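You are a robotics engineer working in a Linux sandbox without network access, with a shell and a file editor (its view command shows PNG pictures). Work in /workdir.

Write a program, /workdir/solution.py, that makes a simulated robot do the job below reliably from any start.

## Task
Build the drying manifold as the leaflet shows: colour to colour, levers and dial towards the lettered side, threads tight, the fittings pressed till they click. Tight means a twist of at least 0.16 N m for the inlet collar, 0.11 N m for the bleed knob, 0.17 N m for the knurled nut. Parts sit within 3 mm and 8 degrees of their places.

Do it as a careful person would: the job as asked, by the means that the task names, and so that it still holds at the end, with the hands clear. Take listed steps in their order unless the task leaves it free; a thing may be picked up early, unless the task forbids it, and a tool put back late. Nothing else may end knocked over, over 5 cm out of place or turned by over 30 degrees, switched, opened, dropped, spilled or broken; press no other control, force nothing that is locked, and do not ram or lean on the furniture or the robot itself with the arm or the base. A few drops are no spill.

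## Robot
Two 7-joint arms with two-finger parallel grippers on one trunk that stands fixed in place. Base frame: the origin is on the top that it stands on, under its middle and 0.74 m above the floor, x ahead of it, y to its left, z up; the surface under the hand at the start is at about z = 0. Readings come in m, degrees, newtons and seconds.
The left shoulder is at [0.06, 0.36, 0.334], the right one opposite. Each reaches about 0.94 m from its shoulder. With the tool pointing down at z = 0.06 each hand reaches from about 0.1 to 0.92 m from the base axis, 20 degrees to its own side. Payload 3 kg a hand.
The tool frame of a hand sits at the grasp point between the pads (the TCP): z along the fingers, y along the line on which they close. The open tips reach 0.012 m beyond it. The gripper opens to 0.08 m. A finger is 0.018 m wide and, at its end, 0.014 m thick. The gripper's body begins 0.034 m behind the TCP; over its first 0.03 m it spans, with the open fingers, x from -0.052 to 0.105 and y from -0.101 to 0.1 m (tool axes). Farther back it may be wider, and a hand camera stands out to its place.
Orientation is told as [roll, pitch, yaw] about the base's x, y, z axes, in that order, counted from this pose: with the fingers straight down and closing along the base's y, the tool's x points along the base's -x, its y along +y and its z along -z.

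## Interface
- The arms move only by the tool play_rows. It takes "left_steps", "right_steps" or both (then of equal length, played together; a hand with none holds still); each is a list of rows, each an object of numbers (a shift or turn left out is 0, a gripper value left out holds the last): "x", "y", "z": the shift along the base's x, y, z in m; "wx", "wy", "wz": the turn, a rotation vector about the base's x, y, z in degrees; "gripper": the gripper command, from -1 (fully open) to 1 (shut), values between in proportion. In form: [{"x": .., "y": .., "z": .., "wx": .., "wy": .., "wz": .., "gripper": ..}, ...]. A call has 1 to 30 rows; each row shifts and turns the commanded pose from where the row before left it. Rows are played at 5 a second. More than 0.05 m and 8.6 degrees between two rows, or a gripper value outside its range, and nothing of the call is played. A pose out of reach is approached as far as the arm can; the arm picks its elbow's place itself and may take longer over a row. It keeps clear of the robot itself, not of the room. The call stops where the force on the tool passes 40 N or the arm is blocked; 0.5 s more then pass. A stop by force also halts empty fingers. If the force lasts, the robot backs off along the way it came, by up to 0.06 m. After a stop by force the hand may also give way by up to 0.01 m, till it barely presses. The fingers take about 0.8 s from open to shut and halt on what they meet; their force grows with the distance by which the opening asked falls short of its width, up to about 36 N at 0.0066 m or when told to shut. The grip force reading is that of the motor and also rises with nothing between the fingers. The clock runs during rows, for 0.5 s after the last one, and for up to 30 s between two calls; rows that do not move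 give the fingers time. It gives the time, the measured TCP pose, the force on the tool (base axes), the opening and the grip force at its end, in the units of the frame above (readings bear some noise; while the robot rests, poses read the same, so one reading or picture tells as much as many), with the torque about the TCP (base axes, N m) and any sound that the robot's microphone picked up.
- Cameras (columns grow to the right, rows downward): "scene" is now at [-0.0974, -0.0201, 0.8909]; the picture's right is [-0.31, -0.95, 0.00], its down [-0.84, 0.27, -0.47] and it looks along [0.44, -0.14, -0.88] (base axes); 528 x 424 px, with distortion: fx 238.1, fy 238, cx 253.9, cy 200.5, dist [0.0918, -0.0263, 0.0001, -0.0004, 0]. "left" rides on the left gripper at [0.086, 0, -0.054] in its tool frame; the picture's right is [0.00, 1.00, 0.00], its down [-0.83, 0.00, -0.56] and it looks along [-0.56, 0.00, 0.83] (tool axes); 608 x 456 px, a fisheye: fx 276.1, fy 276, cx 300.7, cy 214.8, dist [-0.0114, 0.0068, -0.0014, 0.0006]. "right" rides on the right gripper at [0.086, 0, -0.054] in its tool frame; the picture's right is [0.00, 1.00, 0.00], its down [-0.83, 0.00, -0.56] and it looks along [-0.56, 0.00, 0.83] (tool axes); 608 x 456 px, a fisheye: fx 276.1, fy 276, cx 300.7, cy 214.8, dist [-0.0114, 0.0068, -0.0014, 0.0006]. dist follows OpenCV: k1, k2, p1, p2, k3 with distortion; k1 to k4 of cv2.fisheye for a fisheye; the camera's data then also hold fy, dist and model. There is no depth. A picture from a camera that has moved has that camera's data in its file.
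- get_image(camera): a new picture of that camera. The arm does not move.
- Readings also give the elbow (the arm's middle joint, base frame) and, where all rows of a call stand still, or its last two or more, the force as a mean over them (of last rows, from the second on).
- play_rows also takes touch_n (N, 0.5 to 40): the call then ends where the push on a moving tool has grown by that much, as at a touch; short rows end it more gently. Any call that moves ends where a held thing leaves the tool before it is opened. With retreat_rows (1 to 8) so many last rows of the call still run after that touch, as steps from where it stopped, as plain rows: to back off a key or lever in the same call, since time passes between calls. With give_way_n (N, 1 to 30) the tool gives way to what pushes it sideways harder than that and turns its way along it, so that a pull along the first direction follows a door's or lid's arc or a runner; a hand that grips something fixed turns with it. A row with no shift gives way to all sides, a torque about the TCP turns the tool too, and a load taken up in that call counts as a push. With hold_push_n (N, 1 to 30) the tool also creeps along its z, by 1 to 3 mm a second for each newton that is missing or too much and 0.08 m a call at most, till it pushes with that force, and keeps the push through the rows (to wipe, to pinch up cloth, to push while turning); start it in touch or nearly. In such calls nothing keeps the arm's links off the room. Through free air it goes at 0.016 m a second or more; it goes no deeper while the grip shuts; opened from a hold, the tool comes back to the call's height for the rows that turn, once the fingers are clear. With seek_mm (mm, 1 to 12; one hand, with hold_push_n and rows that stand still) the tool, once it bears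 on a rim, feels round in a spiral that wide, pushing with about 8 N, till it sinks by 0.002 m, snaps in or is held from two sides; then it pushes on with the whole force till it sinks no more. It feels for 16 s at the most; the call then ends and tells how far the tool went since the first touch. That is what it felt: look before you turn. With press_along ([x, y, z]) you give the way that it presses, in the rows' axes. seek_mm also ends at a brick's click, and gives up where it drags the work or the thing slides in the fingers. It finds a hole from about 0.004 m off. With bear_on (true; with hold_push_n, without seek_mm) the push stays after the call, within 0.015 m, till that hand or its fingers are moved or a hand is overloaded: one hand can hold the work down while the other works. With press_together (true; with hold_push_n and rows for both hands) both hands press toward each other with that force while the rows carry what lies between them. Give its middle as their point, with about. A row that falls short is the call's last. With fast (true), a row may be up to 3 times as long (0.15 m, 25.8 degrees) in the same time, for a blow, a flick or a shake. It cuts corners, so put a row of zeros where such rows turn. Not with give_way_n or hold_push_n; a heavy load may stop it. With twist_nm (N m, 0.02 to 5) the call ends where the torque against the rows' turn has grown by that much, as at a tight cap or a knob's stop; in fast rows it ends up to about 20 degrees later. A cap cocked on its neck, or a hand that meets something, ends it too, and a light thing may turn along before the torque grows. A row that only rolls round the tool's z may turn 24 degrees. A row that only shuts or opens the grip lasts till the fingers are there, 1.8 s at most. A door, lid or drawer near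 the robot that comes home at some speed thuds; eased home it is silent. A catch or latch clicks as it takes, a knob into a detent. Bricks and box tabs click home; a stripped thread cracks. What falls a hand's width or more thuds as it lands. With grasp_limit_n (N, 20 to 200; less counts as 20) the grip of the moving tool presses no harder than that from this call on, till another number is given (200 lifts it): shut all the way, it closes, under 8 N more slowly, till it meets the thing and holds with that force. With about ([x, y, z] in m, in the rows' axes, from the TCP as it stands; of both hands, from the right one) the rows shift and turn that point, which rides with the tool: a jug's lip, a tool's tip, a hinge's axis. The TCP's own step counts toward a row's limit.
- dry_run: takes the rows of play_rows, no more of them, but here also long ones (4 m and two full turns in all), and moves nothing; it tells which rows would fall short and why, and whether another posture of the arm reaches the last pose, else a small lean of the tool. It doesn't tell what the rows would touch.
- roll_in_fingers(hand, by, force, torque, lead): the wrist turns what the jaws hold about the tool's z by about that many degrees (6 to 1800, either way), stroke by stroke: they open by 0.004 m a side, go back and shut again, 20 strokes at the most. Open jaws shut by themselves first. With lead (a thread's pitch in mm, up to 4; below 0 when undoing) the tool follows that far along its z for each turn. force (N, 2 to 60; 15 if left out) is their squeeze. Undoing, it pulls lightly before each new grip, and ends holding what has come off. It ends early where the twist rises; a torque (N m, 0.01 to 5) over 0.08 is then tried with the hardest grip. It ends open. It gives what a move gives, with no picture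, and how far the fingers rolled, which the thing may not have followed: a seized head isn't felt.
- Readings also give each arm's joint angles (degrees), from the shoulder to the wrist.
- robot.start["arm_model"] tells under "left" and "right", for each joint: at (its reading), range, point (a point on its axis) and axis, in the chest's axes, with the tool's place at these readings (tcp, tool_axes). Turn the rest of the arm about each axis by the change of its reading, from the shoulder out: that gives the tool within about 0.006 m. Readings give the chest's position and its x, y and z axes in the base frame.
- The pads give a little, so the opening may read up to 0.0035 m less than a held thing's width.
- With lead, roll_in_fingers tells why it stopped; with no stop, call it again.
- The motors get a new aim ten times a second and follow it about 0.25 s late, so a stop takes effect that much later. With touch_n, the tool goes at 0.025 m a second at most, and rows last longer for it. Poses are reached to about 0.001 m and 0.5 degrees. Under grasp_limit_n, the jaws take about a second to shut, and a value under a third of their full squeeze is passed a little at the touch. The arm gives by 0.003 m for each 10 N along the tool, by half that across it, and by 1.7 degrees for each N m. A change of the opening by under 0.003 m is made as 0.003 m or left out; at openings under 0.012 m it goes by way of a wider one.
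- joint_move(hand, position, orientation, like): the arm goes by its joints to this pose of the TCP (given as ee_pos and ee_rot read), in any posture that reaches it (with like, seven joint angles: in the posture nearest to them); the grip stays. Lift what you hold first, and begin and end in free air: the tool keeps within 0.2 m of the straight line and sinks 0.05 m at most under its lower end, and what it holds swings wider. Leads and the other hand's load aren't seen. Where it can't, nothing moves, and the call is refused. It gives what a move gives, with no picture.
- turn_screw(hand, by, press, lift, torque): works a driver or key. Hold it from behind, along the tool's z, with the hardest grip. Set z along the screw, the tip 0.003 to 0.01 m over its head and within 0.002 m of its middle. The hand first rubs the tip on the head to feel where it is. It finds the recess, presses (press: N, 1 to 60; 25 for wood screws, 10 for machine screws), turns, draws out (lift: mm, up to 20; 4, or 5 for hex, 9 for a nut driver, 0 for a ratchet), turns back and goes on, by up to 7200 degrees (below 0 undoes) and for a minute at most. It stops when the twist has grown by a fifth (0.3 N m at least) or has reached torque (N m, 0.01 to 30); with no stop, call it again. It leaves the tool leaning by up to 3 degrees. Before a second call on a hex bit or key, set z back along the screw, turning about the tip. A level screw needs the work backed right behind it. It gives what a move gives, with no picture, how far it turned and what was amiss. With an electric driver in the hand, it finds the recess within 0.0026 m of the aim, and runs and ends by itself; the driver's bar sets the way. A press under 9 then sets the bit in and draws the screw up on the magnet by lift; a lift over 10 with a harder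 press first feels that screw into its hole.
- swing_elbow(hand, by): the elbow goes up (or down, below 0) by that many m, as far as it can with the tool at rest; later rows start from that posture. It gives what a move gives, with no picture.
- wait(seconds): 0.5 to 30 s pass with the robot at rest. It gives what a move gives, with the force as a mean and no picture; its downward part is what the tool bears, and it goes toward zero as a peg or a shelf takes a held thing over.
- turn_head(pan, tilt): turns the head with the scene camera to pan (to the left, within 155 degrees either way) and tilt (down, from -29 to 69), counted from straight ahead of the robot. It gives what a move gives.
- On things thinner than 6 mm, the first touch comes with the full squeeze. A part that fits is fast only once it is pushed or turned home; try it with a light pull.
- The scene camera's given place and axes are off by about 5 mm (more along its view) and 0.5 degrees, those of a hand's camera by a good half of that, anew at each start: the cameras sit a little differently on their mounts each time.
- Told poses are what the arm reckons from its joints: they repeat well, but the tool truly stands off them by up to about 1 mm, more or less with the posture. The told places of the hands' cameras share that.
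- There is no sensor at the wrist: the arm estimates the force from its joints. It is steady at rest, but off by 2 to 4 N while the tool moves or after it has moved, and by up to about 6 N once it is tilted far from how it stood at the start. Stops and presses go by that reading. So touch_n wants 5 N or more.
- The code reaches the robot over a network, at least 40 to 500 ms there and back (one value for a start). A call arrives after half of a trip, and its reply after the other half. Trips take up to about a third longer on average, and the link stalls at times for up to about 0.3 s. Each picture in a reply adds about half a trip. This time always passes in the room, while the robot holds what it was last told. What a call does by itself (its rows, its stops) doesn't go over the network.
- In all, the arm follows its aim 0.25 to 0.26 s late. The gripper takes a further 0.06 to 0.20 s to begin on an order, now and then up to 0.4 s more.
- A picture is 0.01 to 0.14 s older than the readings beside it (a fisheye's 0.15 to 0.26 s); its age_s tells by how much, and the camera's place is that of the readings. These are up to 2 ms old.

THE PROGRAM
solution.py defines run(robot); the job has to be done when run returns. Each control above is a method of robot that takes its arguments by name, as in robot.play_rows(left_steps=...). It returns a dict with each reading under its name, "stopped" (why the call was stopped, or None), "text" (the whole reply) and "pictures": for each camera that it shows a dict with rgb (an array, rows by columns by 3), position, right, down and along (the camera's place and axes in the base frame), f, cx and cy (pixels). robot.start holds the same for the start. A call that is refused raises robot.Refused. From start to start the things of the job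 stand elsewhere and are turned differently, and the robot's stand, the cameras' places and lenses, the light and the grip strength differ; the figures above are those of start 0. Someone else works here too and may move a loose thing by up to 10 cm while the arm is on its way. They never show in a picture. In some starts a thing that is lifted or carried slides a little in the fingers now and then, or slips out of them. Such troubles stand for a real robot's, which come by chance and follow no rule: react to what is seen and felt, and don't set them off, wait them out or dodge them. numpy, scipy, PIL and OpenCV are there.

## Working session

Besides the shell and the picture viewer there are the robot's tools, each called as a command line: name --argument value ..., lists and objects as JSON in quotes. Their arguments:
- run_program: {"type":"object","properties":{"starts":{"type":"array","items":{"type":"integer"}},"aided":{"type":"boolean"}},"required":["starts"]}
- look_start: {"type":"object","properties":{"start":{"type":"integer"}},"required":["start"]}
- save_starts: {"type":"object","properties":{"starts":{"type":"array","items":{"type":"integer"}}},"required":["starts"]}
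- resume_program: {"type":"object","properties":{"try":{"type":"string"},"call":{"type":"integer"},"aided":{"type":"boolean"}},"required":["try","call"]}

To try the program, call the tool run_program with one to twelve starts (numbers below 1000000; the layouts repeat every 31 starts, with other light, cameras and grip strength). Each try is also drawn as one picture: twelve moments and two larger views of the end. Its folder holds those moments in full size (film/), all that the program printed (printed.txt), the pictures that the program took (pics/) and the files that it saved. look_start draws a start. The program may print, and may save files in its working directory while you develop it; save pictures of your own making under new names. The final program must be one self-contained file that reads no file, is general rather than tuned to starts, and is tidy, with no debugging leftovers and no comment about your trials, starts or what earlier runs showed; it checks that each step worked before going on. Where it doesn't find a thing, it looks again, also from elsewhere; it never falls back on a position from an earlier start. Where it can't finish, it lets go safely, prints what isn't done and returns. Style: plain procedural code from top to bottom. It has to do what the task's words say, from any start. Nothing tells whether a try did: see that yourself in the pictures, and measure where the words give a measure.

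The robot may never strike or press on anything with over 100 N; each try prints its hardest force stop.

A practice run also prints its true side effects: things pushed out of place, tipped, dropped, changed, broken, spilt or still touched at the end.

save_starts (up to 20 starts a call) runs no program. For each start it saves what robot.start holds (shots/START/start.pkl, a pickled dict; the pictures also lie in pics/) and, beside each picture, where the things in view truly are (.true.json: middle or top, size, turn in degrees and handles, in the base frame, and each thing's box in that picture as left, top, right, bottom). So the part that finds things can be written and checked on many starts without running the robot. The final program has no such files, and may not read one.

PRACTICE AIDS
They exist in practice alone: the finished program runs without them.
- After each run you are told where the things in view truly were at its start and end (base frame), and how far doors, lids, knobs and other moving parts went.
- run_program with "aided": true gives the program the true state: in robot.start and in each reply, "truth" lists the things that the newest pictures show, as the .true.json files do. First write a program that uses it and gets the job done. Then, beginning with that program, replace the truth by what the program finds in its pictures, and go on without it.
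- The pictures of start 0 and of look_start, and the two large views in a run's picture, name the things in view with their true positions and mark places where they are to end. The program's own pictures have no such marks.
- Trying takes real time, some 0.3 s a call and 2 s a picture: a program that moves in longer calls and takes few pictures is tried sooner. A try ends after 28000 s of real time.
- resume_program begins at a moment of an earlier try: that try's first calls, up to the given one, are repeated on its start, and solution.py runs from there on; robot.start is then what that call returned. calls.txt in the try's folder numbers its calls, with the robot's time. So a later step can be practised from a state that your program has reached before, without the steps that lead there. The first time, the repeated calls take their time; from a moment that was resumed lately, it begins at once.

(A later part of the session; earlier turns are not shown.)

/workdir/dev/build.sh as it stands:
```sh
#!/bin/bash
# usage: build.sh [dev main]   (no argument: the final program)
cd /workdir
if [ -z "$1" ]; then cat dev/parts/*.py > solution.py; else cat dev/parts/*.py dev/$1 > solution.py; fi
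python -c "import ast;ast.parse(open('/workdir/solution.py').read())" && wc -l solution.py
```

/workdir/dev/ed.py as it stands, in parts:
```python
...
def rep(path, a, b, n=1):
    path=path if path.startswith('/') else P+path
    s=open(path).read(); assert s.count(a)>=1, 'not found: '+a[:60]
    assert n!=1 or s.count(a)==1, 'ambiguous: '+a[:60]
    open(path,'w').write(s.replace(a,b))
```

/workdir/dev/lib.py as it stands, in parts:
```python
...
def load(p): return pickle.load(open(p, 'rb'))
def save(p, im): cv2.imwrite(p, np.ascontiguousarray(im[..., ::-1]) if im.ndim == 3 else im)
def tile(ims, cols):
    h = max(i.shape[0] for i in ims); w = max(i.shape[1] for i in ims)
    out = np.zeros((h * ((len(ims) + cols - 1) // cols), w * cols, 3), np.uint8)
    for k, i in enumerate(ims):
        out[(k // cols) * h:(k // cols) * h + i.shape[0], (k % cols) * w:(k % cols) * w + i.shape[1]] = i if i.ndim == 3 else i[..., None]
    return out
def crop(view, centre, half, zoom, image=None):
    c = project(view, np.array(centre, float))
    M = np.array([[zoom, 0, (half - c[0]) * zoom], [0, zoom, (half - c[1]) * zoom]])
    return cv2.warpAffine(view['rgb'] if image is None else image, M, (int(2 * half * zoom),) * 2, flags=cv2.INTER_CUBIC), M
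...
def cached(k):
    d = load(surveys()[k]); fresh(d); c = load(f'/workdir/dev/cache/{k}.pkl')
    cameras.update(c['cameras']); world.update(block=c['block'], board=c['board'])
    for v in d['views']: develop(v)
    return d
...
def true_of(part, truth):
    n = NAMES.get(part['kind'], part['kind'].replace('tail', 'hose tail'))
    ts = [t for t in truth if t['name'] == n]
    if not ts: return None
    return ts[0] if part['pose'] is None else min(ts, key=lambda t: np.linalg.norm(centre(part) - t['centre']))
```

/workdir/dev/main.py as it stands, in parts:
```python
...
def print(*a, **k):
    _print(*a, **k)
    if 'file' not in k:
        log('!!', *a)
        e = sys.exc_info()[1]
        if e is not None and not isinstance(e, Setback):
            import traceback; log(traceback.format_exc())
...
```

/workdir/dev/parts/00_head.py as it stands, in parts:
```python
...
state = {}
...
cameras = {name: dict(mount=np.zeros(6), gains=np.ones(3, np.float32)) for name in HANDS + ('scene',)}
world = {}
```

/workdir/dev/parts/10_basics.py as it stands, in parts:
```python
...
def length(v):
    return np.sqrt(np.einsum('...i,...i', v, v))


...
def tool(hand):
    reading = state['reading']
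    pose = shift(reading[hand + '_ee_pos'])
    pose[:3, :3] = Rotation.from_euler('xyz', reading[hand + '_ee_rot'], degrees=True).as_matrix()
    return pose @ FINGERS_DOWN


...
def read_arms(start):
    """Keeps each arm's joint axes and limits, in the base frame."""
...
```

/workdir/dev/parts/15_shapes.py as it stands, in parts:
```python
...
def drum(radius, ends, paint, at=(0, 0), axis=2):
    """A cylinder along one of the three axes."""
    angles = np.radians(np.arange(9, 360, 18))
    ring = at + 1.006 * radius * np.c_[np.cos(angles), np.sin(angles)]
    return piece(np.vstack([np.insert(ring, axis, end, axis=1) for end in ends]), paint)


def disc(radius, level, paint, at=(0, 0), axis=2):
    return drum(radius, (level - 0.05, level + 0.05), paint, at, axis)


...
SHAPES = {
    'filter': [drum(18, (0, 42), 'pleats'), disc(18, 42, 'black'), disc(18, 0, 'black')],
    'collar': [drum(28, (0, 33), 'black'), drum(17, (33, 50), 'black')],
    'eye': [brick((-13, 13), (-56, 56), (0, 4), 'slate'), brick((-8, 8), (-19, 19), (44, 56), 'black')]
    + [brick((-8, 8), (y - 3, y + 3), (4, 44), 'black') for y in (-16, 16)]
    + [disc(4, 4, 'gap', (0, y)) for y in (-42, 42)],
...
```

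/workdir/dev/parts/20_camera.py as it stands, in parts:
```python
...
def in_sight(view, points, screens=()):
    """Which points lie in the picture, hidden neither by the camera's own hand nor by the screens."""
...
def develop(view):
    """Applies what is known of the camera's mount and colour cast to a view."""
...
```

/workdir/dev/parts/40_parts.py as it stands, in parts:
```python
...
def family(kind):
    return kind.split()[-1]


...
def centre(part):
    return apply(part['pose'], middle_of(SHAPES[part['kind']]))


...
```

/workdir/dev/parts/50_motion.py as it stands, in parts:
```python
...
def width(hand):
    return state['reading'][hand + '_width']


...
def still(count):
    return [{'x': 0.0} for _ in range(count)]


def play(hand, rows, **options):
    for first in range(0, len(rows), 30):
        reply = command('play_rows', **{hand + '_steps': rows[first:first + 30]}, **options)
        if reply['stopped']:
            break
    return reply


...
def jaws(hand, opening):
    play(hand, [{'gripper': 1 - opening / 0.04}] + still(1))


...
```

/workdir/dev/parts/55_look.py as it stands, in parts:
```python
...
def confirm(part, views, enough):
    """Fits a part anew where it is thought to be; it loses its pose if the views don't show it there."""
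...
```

```bash
cd /workdir; cat dev/lg.py; grep -l "pop" runs/017_*/log.txt; f=$(grep -l "pop" runs/017_*/log.txt | head -1); s=$(basename $(dirname $f)); python dev/lg.py $s -b | grep -B14 -A4 "pop" | cut -c1-190; python dev/lg.py $s -b | grep -A16 "mount 14" | cut -c1-190 | tail -12
```

```text
import sys,re
out=[];dr=0;tw=[]
full='-t' in sys.argv
for l in open(f'/workdir/runs/{sys.argv[1]}/log.txt' if '/' not in sys.argv[1] else sys.argv[1]):
    l=l.rstrip()
    if 'dry_run' in l: dr+=1; continue
    if 'twist_nm' in l and not full:
        m=re.search(r'p\[ *(\S+) +(\S+) +(\S+) *\].* w(\S+)',l); s=re.search(r'row (\d+) \([^)]*\): the (\w+)',l)
        tw.append(f"{float(m[3]):.0f}"+(f"{s[2][0].upper()}{s[1]}" if s else '')+('!w0' if float(m[4])<2 else '')); continue
    if tw: out.append('   tw '+' '.join(tw)); tw=[]
    if dr>3: out.append(f'   ({dr} dry)')
    dr=0
    if l.startswith('  block') and '-b' not in sys.argv: continue
    if 'regard before' in l and '-b' not in sys.argv: continue
    l=re.sub(r",? ?\"(left|right) joints allow a turn about the tool's z of\": (\[[^\]]*\]|'[^']*'|\"[^\"]*\")",'',l)
    l=re.sub(r"; the commanded pose[^'\"]*(row's line[^'\"]*)?",'',l)
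    l=l.replace("the force on the tool changed by as much as was asked","touch").replace("it sank and bears again, or is held from two sides","sank").replace("stopped in row","row").replace("'stopped': ","").replace('play_rows','').replace(" hand)",")")
    l=re.sub(r"'s line, as far along as the tool got",'',l); l=re.sub(r", 'row \d+ \((left|right)\)': [\"'][^\"']*[\"']",'',l); l=re.sub(r", 'stops so far': '[^']*'",'',l)
    l=l.replace("the force on the tool passed its limit at 40 N (the readings are from after the stop)","40N").replace(" (left)","").replace(" (right)","").replace("'hold_push_n': ","hp").replace("'seek_mm': ","seek").replace("{}","").replace(" tool went since the first touch","").replace("true tilt","tt")
    l=re.sub(r"[{}'\"]","",l); l=re.sub(r" +"," ",l).replace("[ ","[").replace(" ]","]"); l=re.sub(r" m-?\d\.\d+ w"," w",l) if not full else l
    out.append(l)
print('\n'.join(out))
runs/017_start3/log.txt
 confirm stopper pic12 n2 0.84 at [236.1 120. 18.9] tilt 90 err [0.1 0. -0.1] tt 90
 take stopper right foot w12 o26 cost 0.0 lean 0
 taken pic13 w10.4
 regard before at [381. 11.6 225.3] tilt 45 err [1. -0.4 -0.7] tt 44
 regard after pic15 0.54 at [380.2 10.5 225.1] tilt 48 err [0.2 -1.5 -0.9] tt 44
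 handed w19.1
 block [405.2 -180.6] 0.0 [([0.405, -0.18, 0.04], -90.0)]
 regard before at [366.7 -156.7 118.9] tilt 0 err [-0.3 -0.7 -2.1] tt 2
 regard after pic16 0.24 at [366.8 -156.7 119.4] tilt 0 err [-0.2 -0.7 -1.6] tt 2
 #104 l row 3: touch p[367.4 -156.6 62.8] f[0.8, 1.2, 2.7] w19.1
 #105 l hp7 p[367.6 -156.7 62.6] f[-0.2, 2.5, 6.9] w19.1
 entered rise -0.3
 #106 l hp28 heard: snap p[367.5 -156.5 61.5] f[-5.0, 11.1, 27.3] w19.1
 release rise -1.4
 #107 l heard: pop p[367.5 -156.5 62.7] f[0.8, 0.1, 1.8] w28.8
 block [405. -180.7] -0.1 [([0.405, -0.18, 0.04], -90.0)]
 inspect pic17 0.39 rise -0.2 at [367.1 -156.7 49.7] tilt 0 err [0.1 -0.7 -1.3] tt 0
== mount 9 red valve call 109 t 196 real 156
 confirm red valve pic19 n2 0.74 at [295.5 15.1 17.5] tilt 90 err [0.5 0.1 0.5] tt 90
```

```bash
cd /workdir; cat > dev/exp2.py <<'E'
np.set_printoptions(suppress=True, linewidth=200, precision=1)
def run(robot):
    state.update(robot=robot, reading=robot.wait(seconds=0.5), clicks=0); h = 'left'
    def show(tag):
        r = state['reading']; print(tag, tool(h)[:3, 3] * 1000, r[h + '_ee_rot'], r[h + '_ft_force'], r.get('heard'), f"w{width(h)*1000:.1f}", r['stopped'])
    show('start')
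    for f in (12, 20, 28):
        play(h, still(6), hold_push_n=f); show(f'hp{f}')
        if state['clicks']: break
    play(h, still(1)); show('still1')
    play(h, still(3)); show('still3')
    play(h, still(8), hold_push_n=28); show('hp28')
    play(h, still(8), hold_push_n=4); show('hp4')
    play(h, still(3)); show('still3')
    play(h, still(8), hold_push_n=28, give_way_n=3); show('hp28 gw3')
    play(h, still(8), hold_push_n=4, give_way_n=3); show('hp4 gw3')
    jaws(h, 0.029); show('open')
    play(h, still(3)); show('still3')
E
dev/build.sh exp2.py
```

```text
1700 solution.py
```

resume_program --try "017_start3" --call 105

```text
start 3: the program ran to its end; ended at 211 s after 13 calls; force stops 0; side effects: mf base is still touched; picture: runs/020_start3/film.png
truly, at the start (base frame, m): manifold block middle [0.405, -0.18, 0.04], turned -90.0 degrees; pleated filter middle [0.45, 0.03, 0.03], turned 149.0 degrees; hanging eye middle [0.267, -0.129, 0.037], turned 55.0 degrees; inlet collar middle [0.473, 0.105, 0.034], turned -90.0 degrees; knurled nut middle [0.235, -0.221, 0.019], turned -174.0 degrees; knurled nut middle [0.195, -0.136, 0.019], turned -118.0 degrees; bleed knob middle [0.338, -0.474, 0.026], turned -90.0 degrees; pressure gauge middle [0.493, -0.407, 0.018], turned 36.0 degrees; blanking stopper middle [0.237, 0.122, 0.019], turned 151.0 degrees; blanking stopper middle [0.557, 0.062, 0.01], turned 72.0 degrees; red valve middle [0.295, 0.015, 0.017], turned -39.0 degrees; blue valve middle [0.389, 0.11, 0.036], turned -90.0 degrees; yellow valve middle [0.313, -0.233, 0.017], turned -89.0 degrees; green valve middle [0.389, 0.006, 0.036], turned -90.0 degrees; red hose tail middle [0.393, -0.474, 0.035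], turned -90.0 degrees; blue hose tail middle [0.468, -0.352, 0.018], turned 160.0 degrees
truly, at the end (base frame, m): manifold block middle [0.405, -0.18, 0.04], turned -90.0 degrees; pleated filter middle [0.45, 0.03, 0.03], turned 149.0 degrees; hanging eye middle [0.267, -0.129, 0.037], turned 55.0 degrees; inlet collar middle [0.473, 0.105, 0.034], turned -90.0 degrees; knurled nut middle [0.235, -0.221, 0.019], turned -174.0 degrees; knurled nut middle [0.195, -0.136, 0.019], turned -118.0 degrees; bleed knob middle [0.338, -0.474, 0.026], turned -90.0 degrees; pressure gauge middle [0.433, -0.258, 0.069], turned -86.0 degrees; blanking stopper middle [0.367, -0.156, 0.05], turned -79.0 degrees; blanking stopper middle [0.557, 0.062, 0.01], turned 72.0 degrees; red valve middle [0.295, 0.015, 0.017], turned -39.0 degrees; blue valve middle [0.389, 0.11, 0.036], turned -90.0 degrees; yellow valve middle [0.313, -0.234, 0.017], turned -89.0 degrees; green valve middle [0.389, 0.006, 0.036], turned -90.0 degrees; red hose tail middle [0.393, -0.474, 0.035], turned -90.0 degrees; blue hose tail middle [0.468, -0.348, 0.018], turned 89.0 degrees
start [ 367.6 -156.7   62.7] [0.2, -0.3, 0.0] [0.0, 2.6, 6.8] None w19.1 None
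hp12 [ 367.7 -156.8   62.5] [0.2, -0.3, -0.1] [-1.3, 4.7, 11.5] None w18.7 None
hp20 [ 367.7 -156.9   62.3] [0.2, -0.3, -0.1] [-3.5, 8.1, 20.2] None w18.7 None
hp28 [ 367.5 -156.5   61.5] [0.0, -0.3, 0.0] [-5.3, 11.6, 27.5] snap w19.1 None
still1 [ 367.5 -156.5   61.5] [0.0, -0.3, 0.0] [-5.2, 11.5, 27.5] None w19.1 None
still3 [ 367.5 -156.5   61.5] [0.0, -0.3, 0.0] [-5.1, 11.4, 27.4] None w19.1 None
hp28 [ 367.6 -156.6   61.5] [0.0, -0.3, 0.0] [-5.3, 11.5, 27.6] None w18.7 None
hp4 [ 367.6 -156.6   61.5] [0.0, -0.3, 0.0] [0.5, 1.9, 5.0] None w18.7 None
still3 [ 367.6 -156.6   61.5] [0.0, -0.3, 0.0] [0.5, 1.8, 4.9] None w18.7 None
hp28 gw3 [ 367.6 -156.6   61.5] [-0.1, -0.3, 0.0] [-0.3, 2.1, 29.2] None w18.7 None
hp4 gw3 [ 367.6 -156.5   61.5] [-0.1, -0.3, 0.0] [2.9, -3.1, 3.2] None w18.7 None
open [ 367.4 -155.8   61.5] [-0.1, -0.3, 0.0] [1.6, -1.6, 4.8] None w28.4 None
still3 [ 367.4 -155.7   61.5] [-0.1, -0.3, 0.0] [1.7, -1.5, 4.6] None w28.4 None
```

```bash
cd /workdir; cat runs/020_start3/printed.txt
```

```text
start [ 367.6 -156.7   62.7] [0.2, -0.3, 0.0] [0.0, 2.6, 6.8] None w19.1 None
hp12 [ 367.7 -156.8   62.5] [0.2, -0.3, -0.1] [-1.3, 4.7, 11.5] None w18.7 None
hp20 [ 367.7 -156.9   62.3] [0.2, -0.3, -0.1] [-3.5, 8.1, 20.2] None w18.7 None
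hp28 [ 367.5 -156.5   61.5] [0.0, -0.3, 0.0] [-5.3, 11.6, 27.5] snap w19.1 None
still1 [ 367.5 -156.5   61.5] [0.0, -0.3, 0.0] [-5.2, 11.5, 27.5] None w19.1 None
still3 [ 367.5 -156.5   61.5] [0.0, -0.3, 0.0] [-5.1, 11.4, 27.4] None w19.1 None
hp28 [ 367.6 -156.6   61.5] [0.0, -0.3, 0.0] [-5.3, 11.5, 27.6] None w18.7 None
hp4 [ 367.6 -156.6   61.5] [0.0, -0.3, 0.0] [0.5, 1.9, 5.0] None w18.7 None
still3 [ 367.6 -156.6   61.5] [0.0, -0.3, 0.0] [0.5, 1.8, 4.9] None w18.7 None
hp28 gw3 [ 367.6 -156.6   61.5] [-0.1, -0.3, 0.0] [-0.3, 2.1, 29.2] None w18.7 None
hp4 gw3 [ 367.6 -156.5   61.5] [-0.1, -0.3, 0.0] [2.9, -3.1, 3.2] None w18.7 None
open [ 367.4 -155.8   61.5] [-0.1, -0.3, 0.0] [1.6, -1.6, 4.8] None w28.4 None
still3 [ 367.4 -155.7   61.5] [-0.1, -0.3, 0.0] [1.7, -1.5, 4.6] None w28.4 None
```

```bash
cd /workdir; grep -ho "'heard': '[^']*'" runs/01[4-8]_*/log.txt | sort | uniq -c; ls -d runs/*_start28 runs/*_start59; cat dev/lib.py | head -60; cat dev/parts/20_camera.py
```

```text
      1 'heard': 'pop'
     41 'heard': 'snap'
      7 'heard': 'thud'
      1 'heard': 'thud, thud'
runs/013_start28
runs/016_start59
import glob, pickle, sys, os, re, time
for _f in sorted(glob.glob('/workdir/dev/parts/*.py')):
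    exec(compile(open(_f).read(), _f, 'exec'))
def surveys():
    out = {}
    for f in sorted(glob.glob('/workdir/runs/*/survey.pkl')):
        if '/010_' in f: continue
        out[int(re.search(r'start(\d+)', f).group(1))] = f
    return dict(sorted(out.items()))
def load(p): return pickle.load(open(p, 'rb'))
def save(p, im): cv2.imwrite(p, np.ascontiguousarray(im[..., ::-1]) if im.ndim == 3 else im)
def tile(ims, cols):
    h = max(i.shape[0] for i in ims); w = max(i.shape[1] for i in ims)
    out = np.zeros((h * ((len(ims) + cols - 1) // cols), w * cols, 3), np.uint8)
    for k, i in enumerate(ims):
        out[(k // cols) * h:(k // cols) * h + i.shape[0], (k % cols) * w:(k % cols) * w + i.shape[1]] = i if i.ndim == 3 else i[..., None]
    return out
def crop(view, centre, half, zoom, image=None):
    c = project(view, np.array(centre, float))
    M = np.array([[zoom, 0, (half - c[0]) * zoom], [0, zoom, (half - c[1]) * zoom]])
    return cv2.warpAffine(view['rgb'] if image is None else image, M, (int(2 * half * zoom),) * 2, flags=cv2.INTER_CUBIC), M
def label(im, text):
    cv2.putText(im, text, (2, 11), 0, 0.4, (0, 0, 0), 3); cv2.putText(im, text, (2, 11), 0, 0.4, (255, 255, 0), 1); return im
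def draw(im, M, view, shape, pose, colour=(0, 255, 0), screens=()):
    _, px, n, p, _ = marks(shape, pose, view, screens, size_of(shape) / 25)
    for q in px @ M[:, :2].T + M[:, 2]: cv2.circle(im, tuple(np.int32(q * 16)), 10, colour, -1, cv2.LINE_AA, 4)
    return im
def fresh(d):
    for c in cameras.values(): c['mount'] = np.zeros(6); c['gains'] = np.ones(3, np.float32)
    world.update(cloths=[], parts=[], misses=[])
    for v in d['views']:
        if 'hand' not in v: v['hand'] = placed(hand_shape(v['opening'])[:3], v['tool']) if v['camera'] in HANDS else []
        develop(v)
    state['reading'] = d['start']; read_arms(d['start'])
np.set_printoptions(suppress=True, linewidth=200, precision=2)
def cached(k):
    d = load(surveys()[k]); fresh(d); c = load(f'/workdir/dev/cache/{k}.pkl')
    cameras.update(c['cameras']); world.update(block=c['block'], board=c['board'])
    for v in d['views']: develop(v)
    return d
KINDS = ['filter', 'collar', 'eye', 'nut', 'nut', 'knob', 'gauge', 'stopper', 'stopper'] + [c + ' valve' for c in COLOURS] + [c + ' tail' for c in COLOURS]
NAMES = {'filter': 'pleated filter', 'collar': 'inlet collar', 'eye': 'hanging eye', 'nut': 'knurled nut', 'knob': 'bleed knob', 'gauge': 'pressure gauge', 'stopper': 'blanking stopper'}
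def true_of(part, truth):
    n = NAMES.get(part['kind'], part['kind'].replace('tail', 'hose tail'))
    ts = [t for t in truth if t['name'] == n]
    if not ts: return None
    return ts[0] if part['pose'] is None else min(ts, key=lambda t: np.linalg.norm(centre(part) - t['centre']))


# ---------------------------------------------------------------- cameras

def project(view, points):
    """The pixels at which a view shows these points."""
    seen = (points - view['pose'][:3, 3]) @ view['pose'][:3, :3]
    radius, depth, k = length(seen[..., :2]) + 1e-12, seen[..., 2], view['dist']
    if view['model'] == 'fisheye':
        angle = np.arctan2(radius, depth)
        square = angle * angle
        scale = angle * (1 + square * (k[0] + square * (k[1] + square * (k[2] + square * k[3])))) / radius
    else:
        depth = np.maximum(depth, 0.6 * radius)
        square = (radius / depth) ** 2
        scale = (1 + square * (k[0] + square * (k[1] + square * k[4]))) / depth
    return seen[..., :2] * scale[..., None] * (view['f'], view['fy']) + (view['cx'], view['cy'])


def sample(image, pixels):
    """The image's values at these pixels, 0 outside it."""
    grid = np.asarray(pixels, np.float32).reshape(-1, pixels.shape[-2], 2)
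    values = cv2.remap(image, grid, None, cv2.INTER_LINEAR)
    return values.reshape(pixels.shape[:-1] + image.shape[2:])


def photograph(camera):
    view = dict(state['robot'].get_image(camera=camera)['pictures'][camera], camera=camera)
    view['told'] = shift(view['position'])
    view['told'][:3, :3] = np.stack([view['right'], view['down'], view['along']], axis=1)
    view['hand'] = placed(hand_shape(width(camera))[:3], tool(camera)) if camera in HANDS else []
    return develop(view)


# Each paint: its hue and how far that may stray, its ranges of saturation and brightness, the weight of its
# edges, and how it stands out: by its colour, by being darker, or by any contrast.
PAINTS = {
    'red': (0, 10, (0.48, 2), (0.1, 9), 1, 'colour'),
    'yellow': (45, 9, (0.62, 2), (0.15, 9), 1, 'colour'),
    'green': (125, 40, (0.3, 2), (0.08, 9), 1, 'colour'),
    'blue': (222, 25, (0.36, 2), (0.1, 9), 1, 'colour'),
    'orange': (18, 8, (0.58, 2), (0.15, 9), 1, 'colour'),
    'wood': (37, 9, (0.24, 0.6), (0.2, 9), 1, 'colour'),
    'rack': (25, 6, (0.35, 0.66), (0.15, 9), 0.5, 'contrast'),
    'brass': (42, 12, (0.62, 2), (0.12, 9), 1.5, 'colour'),
    'coloured': (0, 999, (0.3, 2), (0.05, 9), 1, 'colour'),
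    'black': (0, 999, (-1, 0.5), (-1, 0.33), 1, 'darker'),
    'slate': (0, 999, (-1, 0.35), (-1, 0.55), 1, 'contrast'),
    'steel': (0, 999, (-1, 0.27), (0.14, 9), 1, 'contrast'),
    'white': (0, 999, (-1, 0.2), (0.4, 9), 1, 'contrast'),
    'pleats': (0, 999, (-1, 0.45), (0.15, 9), 0.5, 'contrast'),
    'lever': (0, 999, (-1, 0.4), (0.15, 9), 0.7, 'contrast'),
    'face': (0, 999, (-1, 0.7), (0.14, 9), 0.7, 'contrast'),
    'mirror': (0, 999, (-1, 2), (-1, 9), 0.4, 'contrast'),
    'gap': (0, 999, (-1, 2), (-1, 9), 1, 'contrast'),
    'hole': (0, 999, (-1, 2), (-1, 9), 2.5, 'darker')}


def painted(view, paint):
    """A map of how much each pixel looks like this paint."""
    if paint not in view['paints']:
        hue, stray, (pale, rich), (dark, bright) = PAINTS[paint][:4]
        hues, saturation, value = np.moveaxis(cv2.cvtColor(view['colours'] / 255, cv2.COLOR_RGB2HSV), -1, 0)
        inside = np.min([(stray - abs((hues - hue + 180) % 360 - 180)) / 6, (saturation - pale) / 0.12,
                         (rich - saturation) / 0.12, (value - dark) / 0.1, (bright - value) / 0.1], axis=0)
        view['paints'][paint] = np.uint8(255 * np.clip(0.5 + inside, 0, 1))
    return view['paints'][paint]


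def in_sight(view, points, screens=()):
    """Which points lie in the picture, hidden neither by the camera's own hand nor by the screens."""
    pixels = project(view, points)
    rows, columns = view['rgb'].shape[:2]
    inside = ((pixels > 3) & (pixels < (columns - 4, rows - 4))).all(axis=1)
    inside &= length(pixels - (view['cx'], view['cy'])) < 1.04 * view['f']
    eye = view['pose'][:3, 3]
    distance = length(points - eye)
    return inside & (cast(view['hand'] + list(screens), eye, unit(points - eye))[1] > distance - 2.5 * MM)


def balance(views, points, colour):
    """The gains that give the surface at these points this colour."""
    seen = np.vstack([sample(view['rgb'], project(view, points))[in_sight(view, points)] for view in views])
    return np.float32(colour / np.maximum(np.median(seen, axis=0), 10))


def develop(view):
    """Applies what is known of the camera's mount and colour cast to a view."""
    lens = cameras[view['camera']]
    view['pose'] = view['told'] @ nudge(lens['mount'])
    view['colours'] = cv2.GaussianBlur(np.float32(view['rgb']), (0, 0), 0.7) * lens['gains']
    view['tones'], view['paints'] = np.log(view['colours'] + 20), {}
    grey = view['tones'].mean(axis=2)
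    view['detail'] = cv2.GaussianBlur(grey, (0, 0), 1.5) - cv2.GaussianBlur(grey, (0, 0), 6)
    return view
```

```bash
cd /workdir; export OMP_NUM_THREADS=1; cat > dev/t_tmp.py <<'E'
exec(open('/workdir/dev/lib.py').read())
ims=[]
d=cached(28); t=[t for t in d['truth'] if t['name']=='pleated filter'][0]; print(t)
vs=sorted([v for v in d['views'] if v['camera']!='scene' and in_sight(v,np.array([t['centre']]))[0]],key=lambda v:length(v['pose'][:3,3]-t['centre']))[:3]
ims+=[crop(v,t['centre'],50,3)[0] for v in vs]
for f in sorted(glob.glob('runs/016_start59/confirm_*.pkl')+glob.glob('runs/016_start59/regard_*.pkl'),key=lambda f:f[-7:]):
    c=load(f)
    if c['i']!=0: continue
    ts=[t for t in c['truth'] if t['name']=='pleated filter']
    if not ts: continue
    print(f,ts[0]['centre'],ts[0]['tilt'])
    ims+=[crop(v,ts[0]['centre'],60,2.5)[0] for v in c['views']]
ims=ims[:9]
for k in (3,8,12):
    d=cached(k); t=[t for t in d['truth'] if t['name']=='pleated filter'][0]
    vs=sorted([v for v in d['views'] if v['camera']!='scene' and in_sight(v,np.array([t['centre']]))[0]],key=lambda v:length(v['pose'][:3,3]-t['centre']))[:1]
    ims+=[crop(v,t['centre'],50,3)[0] for v in vs]
save('pics/tmp.png',tile(ims,4))
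E
python dev/t_tmp.py
```

```text
{'name': 'pleated filter', 'centre': [0.576, 0.004, 0.018], 'size': [0.036, 0.036, 0.042], 'yaw': -94.0, 'tilt': 90, 'foot_top_z': [-0.003, 0.039]}
runs/016_start59/confirm_019.pkl [0.576, 0.004, 0.018] 90
runs/016_start59/confirm_022.pkl [0.568, 0.01, 0.018] 90
runs/016_start59/confirm_025.pkl [0.234, -0.034, 0.027] 90
runs/016_start59/regard_028.pkl [0.38, -0.008, 0.227] 128
runs/016_start59/regard_029.pkl [0.433, -0.168, 0.129] 180
```

View /workdir/pics/tmp.png

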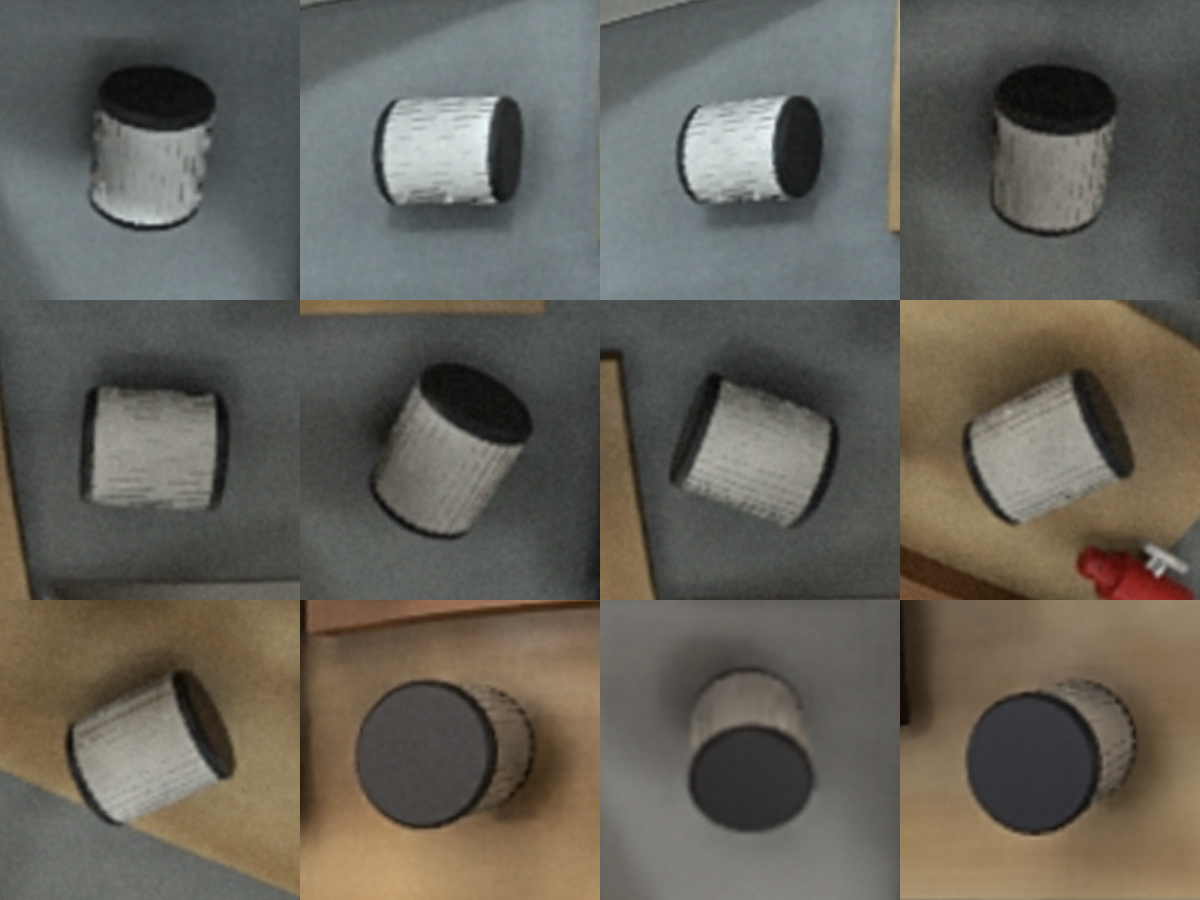

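```bash
cd /workdir; export OMP_NUM_THREADS=1; cat dev/parts/30_fit.py | sed -n 1,131p; cat > dev/t_conf.py <<'E'
exec(open('/workdir/dev/lib.py').read())
def dumps(kinds, pat='runs/01[4-9]*/confirm_*.pkl'):
    for f in sorted(glob.glob(pat)):
        c = load(f); p = c['world']['parts'][c['i']]
        if family(p['kind']) not in kinds: continue
        world.clear(); world.update(c['world']); world.setdefault('misses', []); cameras.update(c['cameras'])
        for q in world['parts']: q.setdefault('seater', None)
        for v in c['views']: develop(v)
        yield f, c, p
read_arms(load('/workdir/shots/0/start.pkl'))
E
cat > dev/t_tmp.py <<'E'
exec(open('/workdir/dev/t_conf.py').read())
models=[SHAPES['filter'],[drum(17.5,(3,39),'pleats'),drum(18,(0,3),'black'),drum(18,(39,42),'black')],
 [drum(17.5,(3,39),'pleats'),drum(18,(0,3),'black'),drum(18,(39,42),'black'),disc(18,42,'slate'),disc(18,0,'slate')]]
for f,c,p in dumps(['filter']):
    t=true_of(p,c['truth']); pose=p['pose']; row=[]
    if t is None or length(centre(p)-t['centre'])>0.015: continue
    for m in models:
        SHAPES['filter']=m; p['pose']=pose; confirm(p,c['views'],0)
        row.append(f"{p['score']:.2f} {np.round((centre(p)-t['centre'])*1000,1)}" if p['pose'] is not None else 'none')
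    print(f[5:],t['tilt'],' | '.join(row))
E
python dev/t_tmp.py
```

```text
# ---------------------------------------------------------------- fitting shapes to pictures

def outline(shape, eye, spacing):
    """Points along the edges of a shape that show from eye, with their outward directions and their paints."""
    facing = frame(eye, middle_of(shape) - eye, (0.31, 0.53, 0.79))[:3, :3]
    points, along, owners = [], [], []
    for index, each in enumerate(shape):
        corners = each['corners']
        seen = (corners - eye) @ facing
        flat = seen[:, :2] * (seen[0, 2] / seen[:, 2:])
        loop = cv2.convexHull(np.float32(flat / MM), returnPoints=False)[:, 0]
        onward = np.roll(loop, -1)
        sides = length(flat[onward] - flat[loop])
        run = np.cumsum(sides)
        count = max(12, int(run[-1] / spacing))
        at = (np.arange(count) + 0.5) * run[-1] / count
        side = np.searchsorted(run, at)
        along.append((corners[onward] - corners[loop])[side])
        points.append(corners[onward[side]] - along[-1] * ((run[side] - at) / sides[side])[:, None])
        owners += [index] * count
    points = np.vstack(points)
    outward = unit(cross(np.vstack(along), points - eye))
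    both = np.vstack([points - 0.4 * MM * outward, points + 0.9 * MM * outward])
    inside, outside = cast(shape, eye, both - eye)[0].reshape(2, -1)
    paints = np.array([each['paint'] for each in shape] + [''])
    keep = (inside == owners) & (paints[inside] != paints[outside])
    return points[keep], outward[keep], paints[inside[keep]]


def solve(residual, give, drift):
    """The step that makes residual small, with outliers set aside; give and drift hold it near its origin."""
    first = residual(np.zeros(len(give)))
    slopes = np.stack([(residual(step * 1e-3) - first) / 1e-3 for step in np.diag(give)], axis=1)
    step = np.zeros(len(give))
    for scale in (4, 2, 1, 0.7, 0.7, 0.7):
        weighted = slopes.T / (1 + ((first + slopes @ step) / scale) ** 2)
        step = -np.linalg.solve(weighted @ slopes + 4 * np.eye(len(give)), weighted @ first + 4 * drift / give)
    return step * give


def nudge(step):
    """The pose change for three shifts (m) and three turns (degrees)."""
    return shift(step[:3]) @ turn(step[3:6], length(step[3:6]))


def marks(shape, pose, view, screens, spacing):
    """A shape's edge points in a view: in its own frame, as pixels, their normals, their paints, and the share hidden."""
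    points, outward, paints = outline(shape, apply(inverse(pose), view['pose'][:3, 3]), spacing)
    keep = in_sight(view, apply(pose, points + MM * outward), screens)
    pixels, beside = project(view, apply(pose, np.stack([points[keep], (points + 0.1 * MM * outward)[keep]])))
    return points[keep], pixels, unit(beside - pixels), paints[keep], (~keep).sum()


def edge_strength(view, paint, pixels, normals, margin):
    """How much these pixels look like the border of something of this paint, from 0 up."""
    inner, outer = pixels - margin * normals, pixels + margin * normals
    step = sample(view['tones'], outer) - sample(view['tones'], inner)
    kind = PAINTS[paint][5]
    strength = np.maximum(step.sum(axis=-1) / 1.73, 0) if kind == 'darker' else length(step)
    strength = strength * sample(painted(view, paint), inner - normals) / 255
    if kind == 'colour':
        strength = strength * (1 - sample(painted(view, paint), outer + normals) / 300)
    return strength


def edges(shape, pose, view, screens, reach):
    """The shape's edge points with the pixels where the view shows them, their normals and their weights."""
    points, pixels, normals, paints, _ = marks(shape, pose, view, screens, size_of(shape) / 30)
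    offsets = np.arange(-reach, reach + 0.1, 0.5)
    weights = np.zeros(len(points))
    for paint in set(paints):
        own = paints == paint
        across = normals[own][:, None]
        strength = edge_strength(view, paint, pixels[own][:, None] + offsets[:, None] * across, across, 1)
        best = (strength * (1 - 0.5 * (offsets / reach) ** 2)).argmax(axis=1)
        near = strength * (abs(offsets - offsets[best][:, None]) < 1.6)
        peak = np.maximum(near - 0.6 * near.max(axis=1, keepdims=True), 0)
        pixels[own] += across[:, 0] * (peak @ offsets / (peak.sum(axis=1) + 1e-9))[:, None]
        weights[own] = np.clip(near.max(axis=1) / 0.25 - 0.15, 0, 1) * min(1, PAINTS[paint][4])
    return points, pixels, normals, weights


def misfit(view, pose, found):
    points, pixels, normals, weights = found
    return ((project(view, apply(pose, points)) - pixels) * normals).sum(axis=1) * weights


def refine(shape, pose, views, screens, give, reaches=(6, 4, 3, 2), axes=np.eye(4)):
    """The pose moved so that the shape's edges meet those in the views.

    give tells how far it may go along and round each of the axes, in m and degrees."""
    about = shift(apply(pose, middle_of(shape)) - axes[:3, 3]) @ axes
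    moved, drift = lambda step: about @ nudge(step) @ inverse(about) @ pose, np.zeros(6)
    for reach in reaches:
        found = [edges(shape, moved(drift), view, screens, reach) for view in views]
        drift = drift + solve(lambda step: np.concatenate(
            [misfit(view, moved(drift + step), each) for view, each in zip(views, found)]), np.array(give), drift)
    return moved(drift)


def likeness(shape, pose, views, screens, shifts=np.zeros((1, 3)), slack=0.0):
    """How well the views show the shape at this pose, from 0 to 1, for each of the shifts."""
    middle = apply(pose, middle_of(shape))
    agreed, asked = np.zeros(len(shifts)), 12.0
    for view in views:
        _, pixels, normals, paints, hidden = marks(shape, pose, view, screens, size_of(shape) / 14)
        agreed, asked = agreed + 0.15 * hidden, asked + 0.5 * hidden
        slide = project(view, middle + shifts) - project(view, middle)
        margin = 1.5 + slack * view['f'] / length(middle - view['pose'][:3, 3])
        for paint in set(paints):
            own = paints == paint
            spots = pixels[own] + slide[:, None]
            along = normals[own] @ [[0, 1], [-1, 0]] * margin
            clutter = length(sample(view['tones'], spots + along) - sample(view['tones'], spots - along))
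            strength = edge_strength(view, paint, spots, normals[own], margin) - 0.6 * clutter
            agreed += PAINTS[paint][4] * np.clip(strength / 0.3, 0, 1).sum(axis=1)
            asked += PAINTS[paint][4] * own.sum()
    return agreed / asked


def search(shape, poses, views, screens, span, step):
    """For each pose the best of its shifts on a level grid, with its likeness; the best first."""
    line = np.arange(-span, span + step / 2, step)
    shifts = np.array([(x, y, 0) for x in line for y in line])
    results = []
    for pose in poses:
        scores = likeness(shape, pose, views, screens, shifts, step / 2)
        results.append((scores.max(), shift(shifts[scores.argmax()]) @ pose))
    return sorted(results, key=lambda result: -result[0])
016_start31/confirm_032.pkl 0 0.48 [-2.2 -0.2  0. ] | 0.61 [-0.2 -0.1 -0. ] | 0.66 [-0.5 -0.1  0. ]
016_start31/confirm_037.pkl 0 0.44 [-2.2  0.4  0. ] | 0.64 [ 0.1 -0.  -0. ] | 0.70 [-0.3 -0.1  0. ]
016_start31/confirm_042.pkl 0 0.46 [-2.1 -1.4  0. ] | 0.61 [ 0.  -0.3 -0. ] | 0.70 [-0.4 -0.5  0. ]
016_start33/confirm_019.pkl 0 0.39 [-0.3 -1.4  0. ] | 0.63 [ 0.3 -0.4  0. ] | 0.72 [-0.2 -1.1  0. ]
016_start33/confirm_024.pkl 0 0.44 [ 0.8 -0.3  0. ] | 0.63 [ 0.4 -0.3  0. ] | 0.74 [ 0.1 -0.6  0. ]
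016_start37/confirm_026.pkl 0 0.61 [-1.  1.  0.] | 0.75 [-0.8  0.2 -0. ] | 0.77 [-1.   0.3  0. ]
016_start37/confirm_036.pkl 0 0.58 [-0.3  0.6  0. ] | 0.76 [-0.  -0.7 -0. ] | 0.77 [-0.2 -0.5  0. ]
016_start37/confirm_048.pkl 0 0.59 [ 0.9 -0.4 -0. ] | 0.72 [ 0.5  0.  -0. ] | 0.74 [ 0.6 -0.1 -0. ]
016_start41/confirm_038.pkl 0 0.36 [-0.5 -0.9  0. ] | 0.56 [-0.7 -1.  -0. ] | 0.70 [-1.2 -1.3  0. ]
016_start41/confirm_043.pkl 0 0.47 [-4.1 -1.7  0. ] | 0.62 [-0.7 -0.8 -0. ] | 0.68 [-0.9 -1.1  0. ]
016_start48/confirm_217.pkl 0 0.48 [-2.6 -0.9  0. ] | 0.66 [-1.5  0.4  0. ] | 0.71 [-2.1  0.2  0. ]
016_start58/confirm_025.pkl 0 0.45 [0.7 0.8 0. ] | 0.68 [ 0.5  0.7 -0. ] | 0.73 [0.3 0.1 0. ]
016_start59/confirm_019.pkl 90 0.66 [ 1.6  0.2 -0.1] | 0.76 [ 0.6  0.2 -0.1] | 0.73 [ 0.7  0.1 -0.1]
016_start59/confirm_022.pkl 90 0.69 [ 1.7 -1.3 -0.1] | 0.83 [ 0.7 -0.6 -0.1] | 0.81 [ 0.7 -0.6 -0.1]
016_start59/confirm_025.pkl 90 0.58 [ 0.1 -0.7 -0.1] | 0.74 [-0.1 -0.4 -0.1] | 0.53 [ 0.1 -0.4 -0.1]
```

```bash
cd /workdir; export OMP_NUM_THREADS=1; python - <<'E'
exec(open('/workdir/dev/ed.py').read())
rep('15_shapes.py',"'filter': [drum(18, (0, 42), 'pleats'), disc(18, 42, 'black'), disc(18, 0, 'black')],","'filter': [drum(17.5, (3, 39), 'pleats'), drum(18, (0, 3), 'black'), drum(18, (39, 42), 'black')],")
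E
cat dev/ed.py; grep -h "^ confirm" runs/01[4-7]_*/log.txt | python -c "
import sys,re,collections
d=collections.defaultdict(list)
for l in sys.stdin:
    m=re.match(r' confirm (.*?) pic\d+ n\d (\d\.\d+) at .*?(err \[(.*?)\])?( true tilt (\d+))?$',l.strip('\n').split(' yaw')[0])
    if m:
        e=max(abs(float(x)) for x in m[4].split()) if m[4] else -1
        d[m[1]].append((float(m[2]),e))
for k,v in sorted(d.items()):
    v.sort(); print(k,len(v),' '.join(f'{s:.2f}' + (f'({e:.0f})' if e>2.5 else '') for s,e in v[:7]),'.. med',v[len(v)//2][0],'bad',[(s,round(e)) for s,e in v[7:] if e>2.5][:6])
"
```

```text
P='/workdir/dev/parts/'
def sub(path, a, b, new):
    path=path if path.startswith('/') else P+path
    s=open(path).read(); i=s.index(a); j=s.index(b,i+1) if b else len(s)
    open(path,'w').write(s[:i]+new+s[j:])
def rep(path, a, b, n=1):
    path=path if path.startswith('/') else P+path
    s=open(path).read(); assert s.count(a)>=1, 'not found: '+a[:60]
    assert n!=1 or s.count(a)==1, 'ambiguous: '+a[:60]
    open(path,'w').write(s.replace(a,b))
blue tail 3 0.50 0.57 0.67 .. med 0.57 bad []
blue valve 11 0.50 0.68 0.69 0.69 0.69 0.73 0.75 .. med 0.73 bad []
collar 12 0.55 0.65 0.65 0.67 0.69 0.69 0.70 .. med 0.7 bad []
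eye 8 0.74 0.74 0.74 0.75 0.75 0.77 0.77 .. med 0.75 bad []
filter 12 0.44 0.45 0.46 0.47(4) 0.48 0.48(3) 0.58 .. med 0.58 bad []
gauge 11 0.61 0.67 0.69 0.71 0.71 0.71 0.72 .. med 0.71 bad []
green tail 5 0.63 0.65 0.69 0.69 0.72 .. med 0.69 bad []
green valve 6 0.52 0.52 0.63(3) 0.65(4) 0.75 0.75 .. med 0.65 bad []
knob 4 0.76 0.80 0.80 0.81 .. med 0.8 bad []
nut 21 0.51 0.61 0.66 0.70 0.75 0.76 0.76 .. med 0.78 bad []
red tail 16 0.41 0.44 0.45 0.45 0.46 0.46 0.47 .. med 0.49 bad []
red valve 4 0.55 0.72 0.74 0.76 .. med 0.74 bad []
stopper 15 0.61 0.64 0.64 0.64 0.68 0.73 0.73 .. med 0.74 bad []
yellow tail 5 0.69 0.70 0.73 0.73 0.76 .. med 0.73 bad []
yellow valve 1 0.72 .. med 0.72 bad []
```

```bash
cd /workdir; grep -h "^  inspect" runs/01[67]_*/log.txt | wc -l; for f in runs/01[67]_*/log.txt; do awk '/^== mount/{k=$4" "$5} /^  inspect/{print k, $3}' $f; done | sed 's/ call//' | sort | awk '{k=$1; if (NF==3) k=$1" "$2; a[k]=a[k]" "$NF} END{for (k in a) print k":"a[k]}' | sort; grep -h "entered rise" -B6 runs/017_*/log.txt | grep -c seek; for f in runs/01[67]_*/log.txt; do awk '/^== mount/{k=$4" "$5} /entered rise/{print k, $3}' $f; done | sed 's/ call//' | sort | awk '{k=$1; if (NF==3) k=$2; a[k]=a[k]" "$NF} END{for (k in a) print "rise "k":"a[k]}' | sort
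```

```text
63
blue tail: 0.36
blue valve: 0.20 0.44
collar: 0.16 0.33 0.33 0.36 0.36 0.36 0.37 0.38 0.39 0.40 0.40 0.41 0.42 0.43 0.44 0.44 0.47 0.48 0.48 0.50 0.55 0.56 0.57
eye: 0.53 0.56 0.60 0.64 0.66
filter: 0.24 0.25 0.47 0.51 0.52 0.52 0.53
gauge: 0.28 0.28 0.35
green tail: 0.33
green valve: 0.36
knob: 0.42 0.52
nut: 0.46 0.46 0.52 0.62 0.77 0.80 0.81 0.81 0.82
red tail: 0.34 0.35
red valve: 0.49 0.54
stopper: 0.37 0.39 0.39
yellow tail: 0.40
yellow valve: 0.57
3
rise collar: 5.4 5.4 5.5 5.5 5.5 5.7 5.8 5.9 6.0
rise eye: -0.1 -0.2 -0.2 0.3 0.5
rise filter: -0.1 -0.2 -0.3 -0.5 -0.8 -3.3 0.3
rise gauge: 0.3 0.5 1.2
rise knob: 8.9 9.1 9.2
rise nut: 6.2 6.3 7.2 7.3 7.5 7.6 7.7 7.8 7.9 8.4
rise stopper: -0.3 -1.0 0.9
rise tail: 0.8 0.7 1.1 1.4 1.7
rise valve: 5.5 8.3 8.9 3.9 4.5 3.6
```

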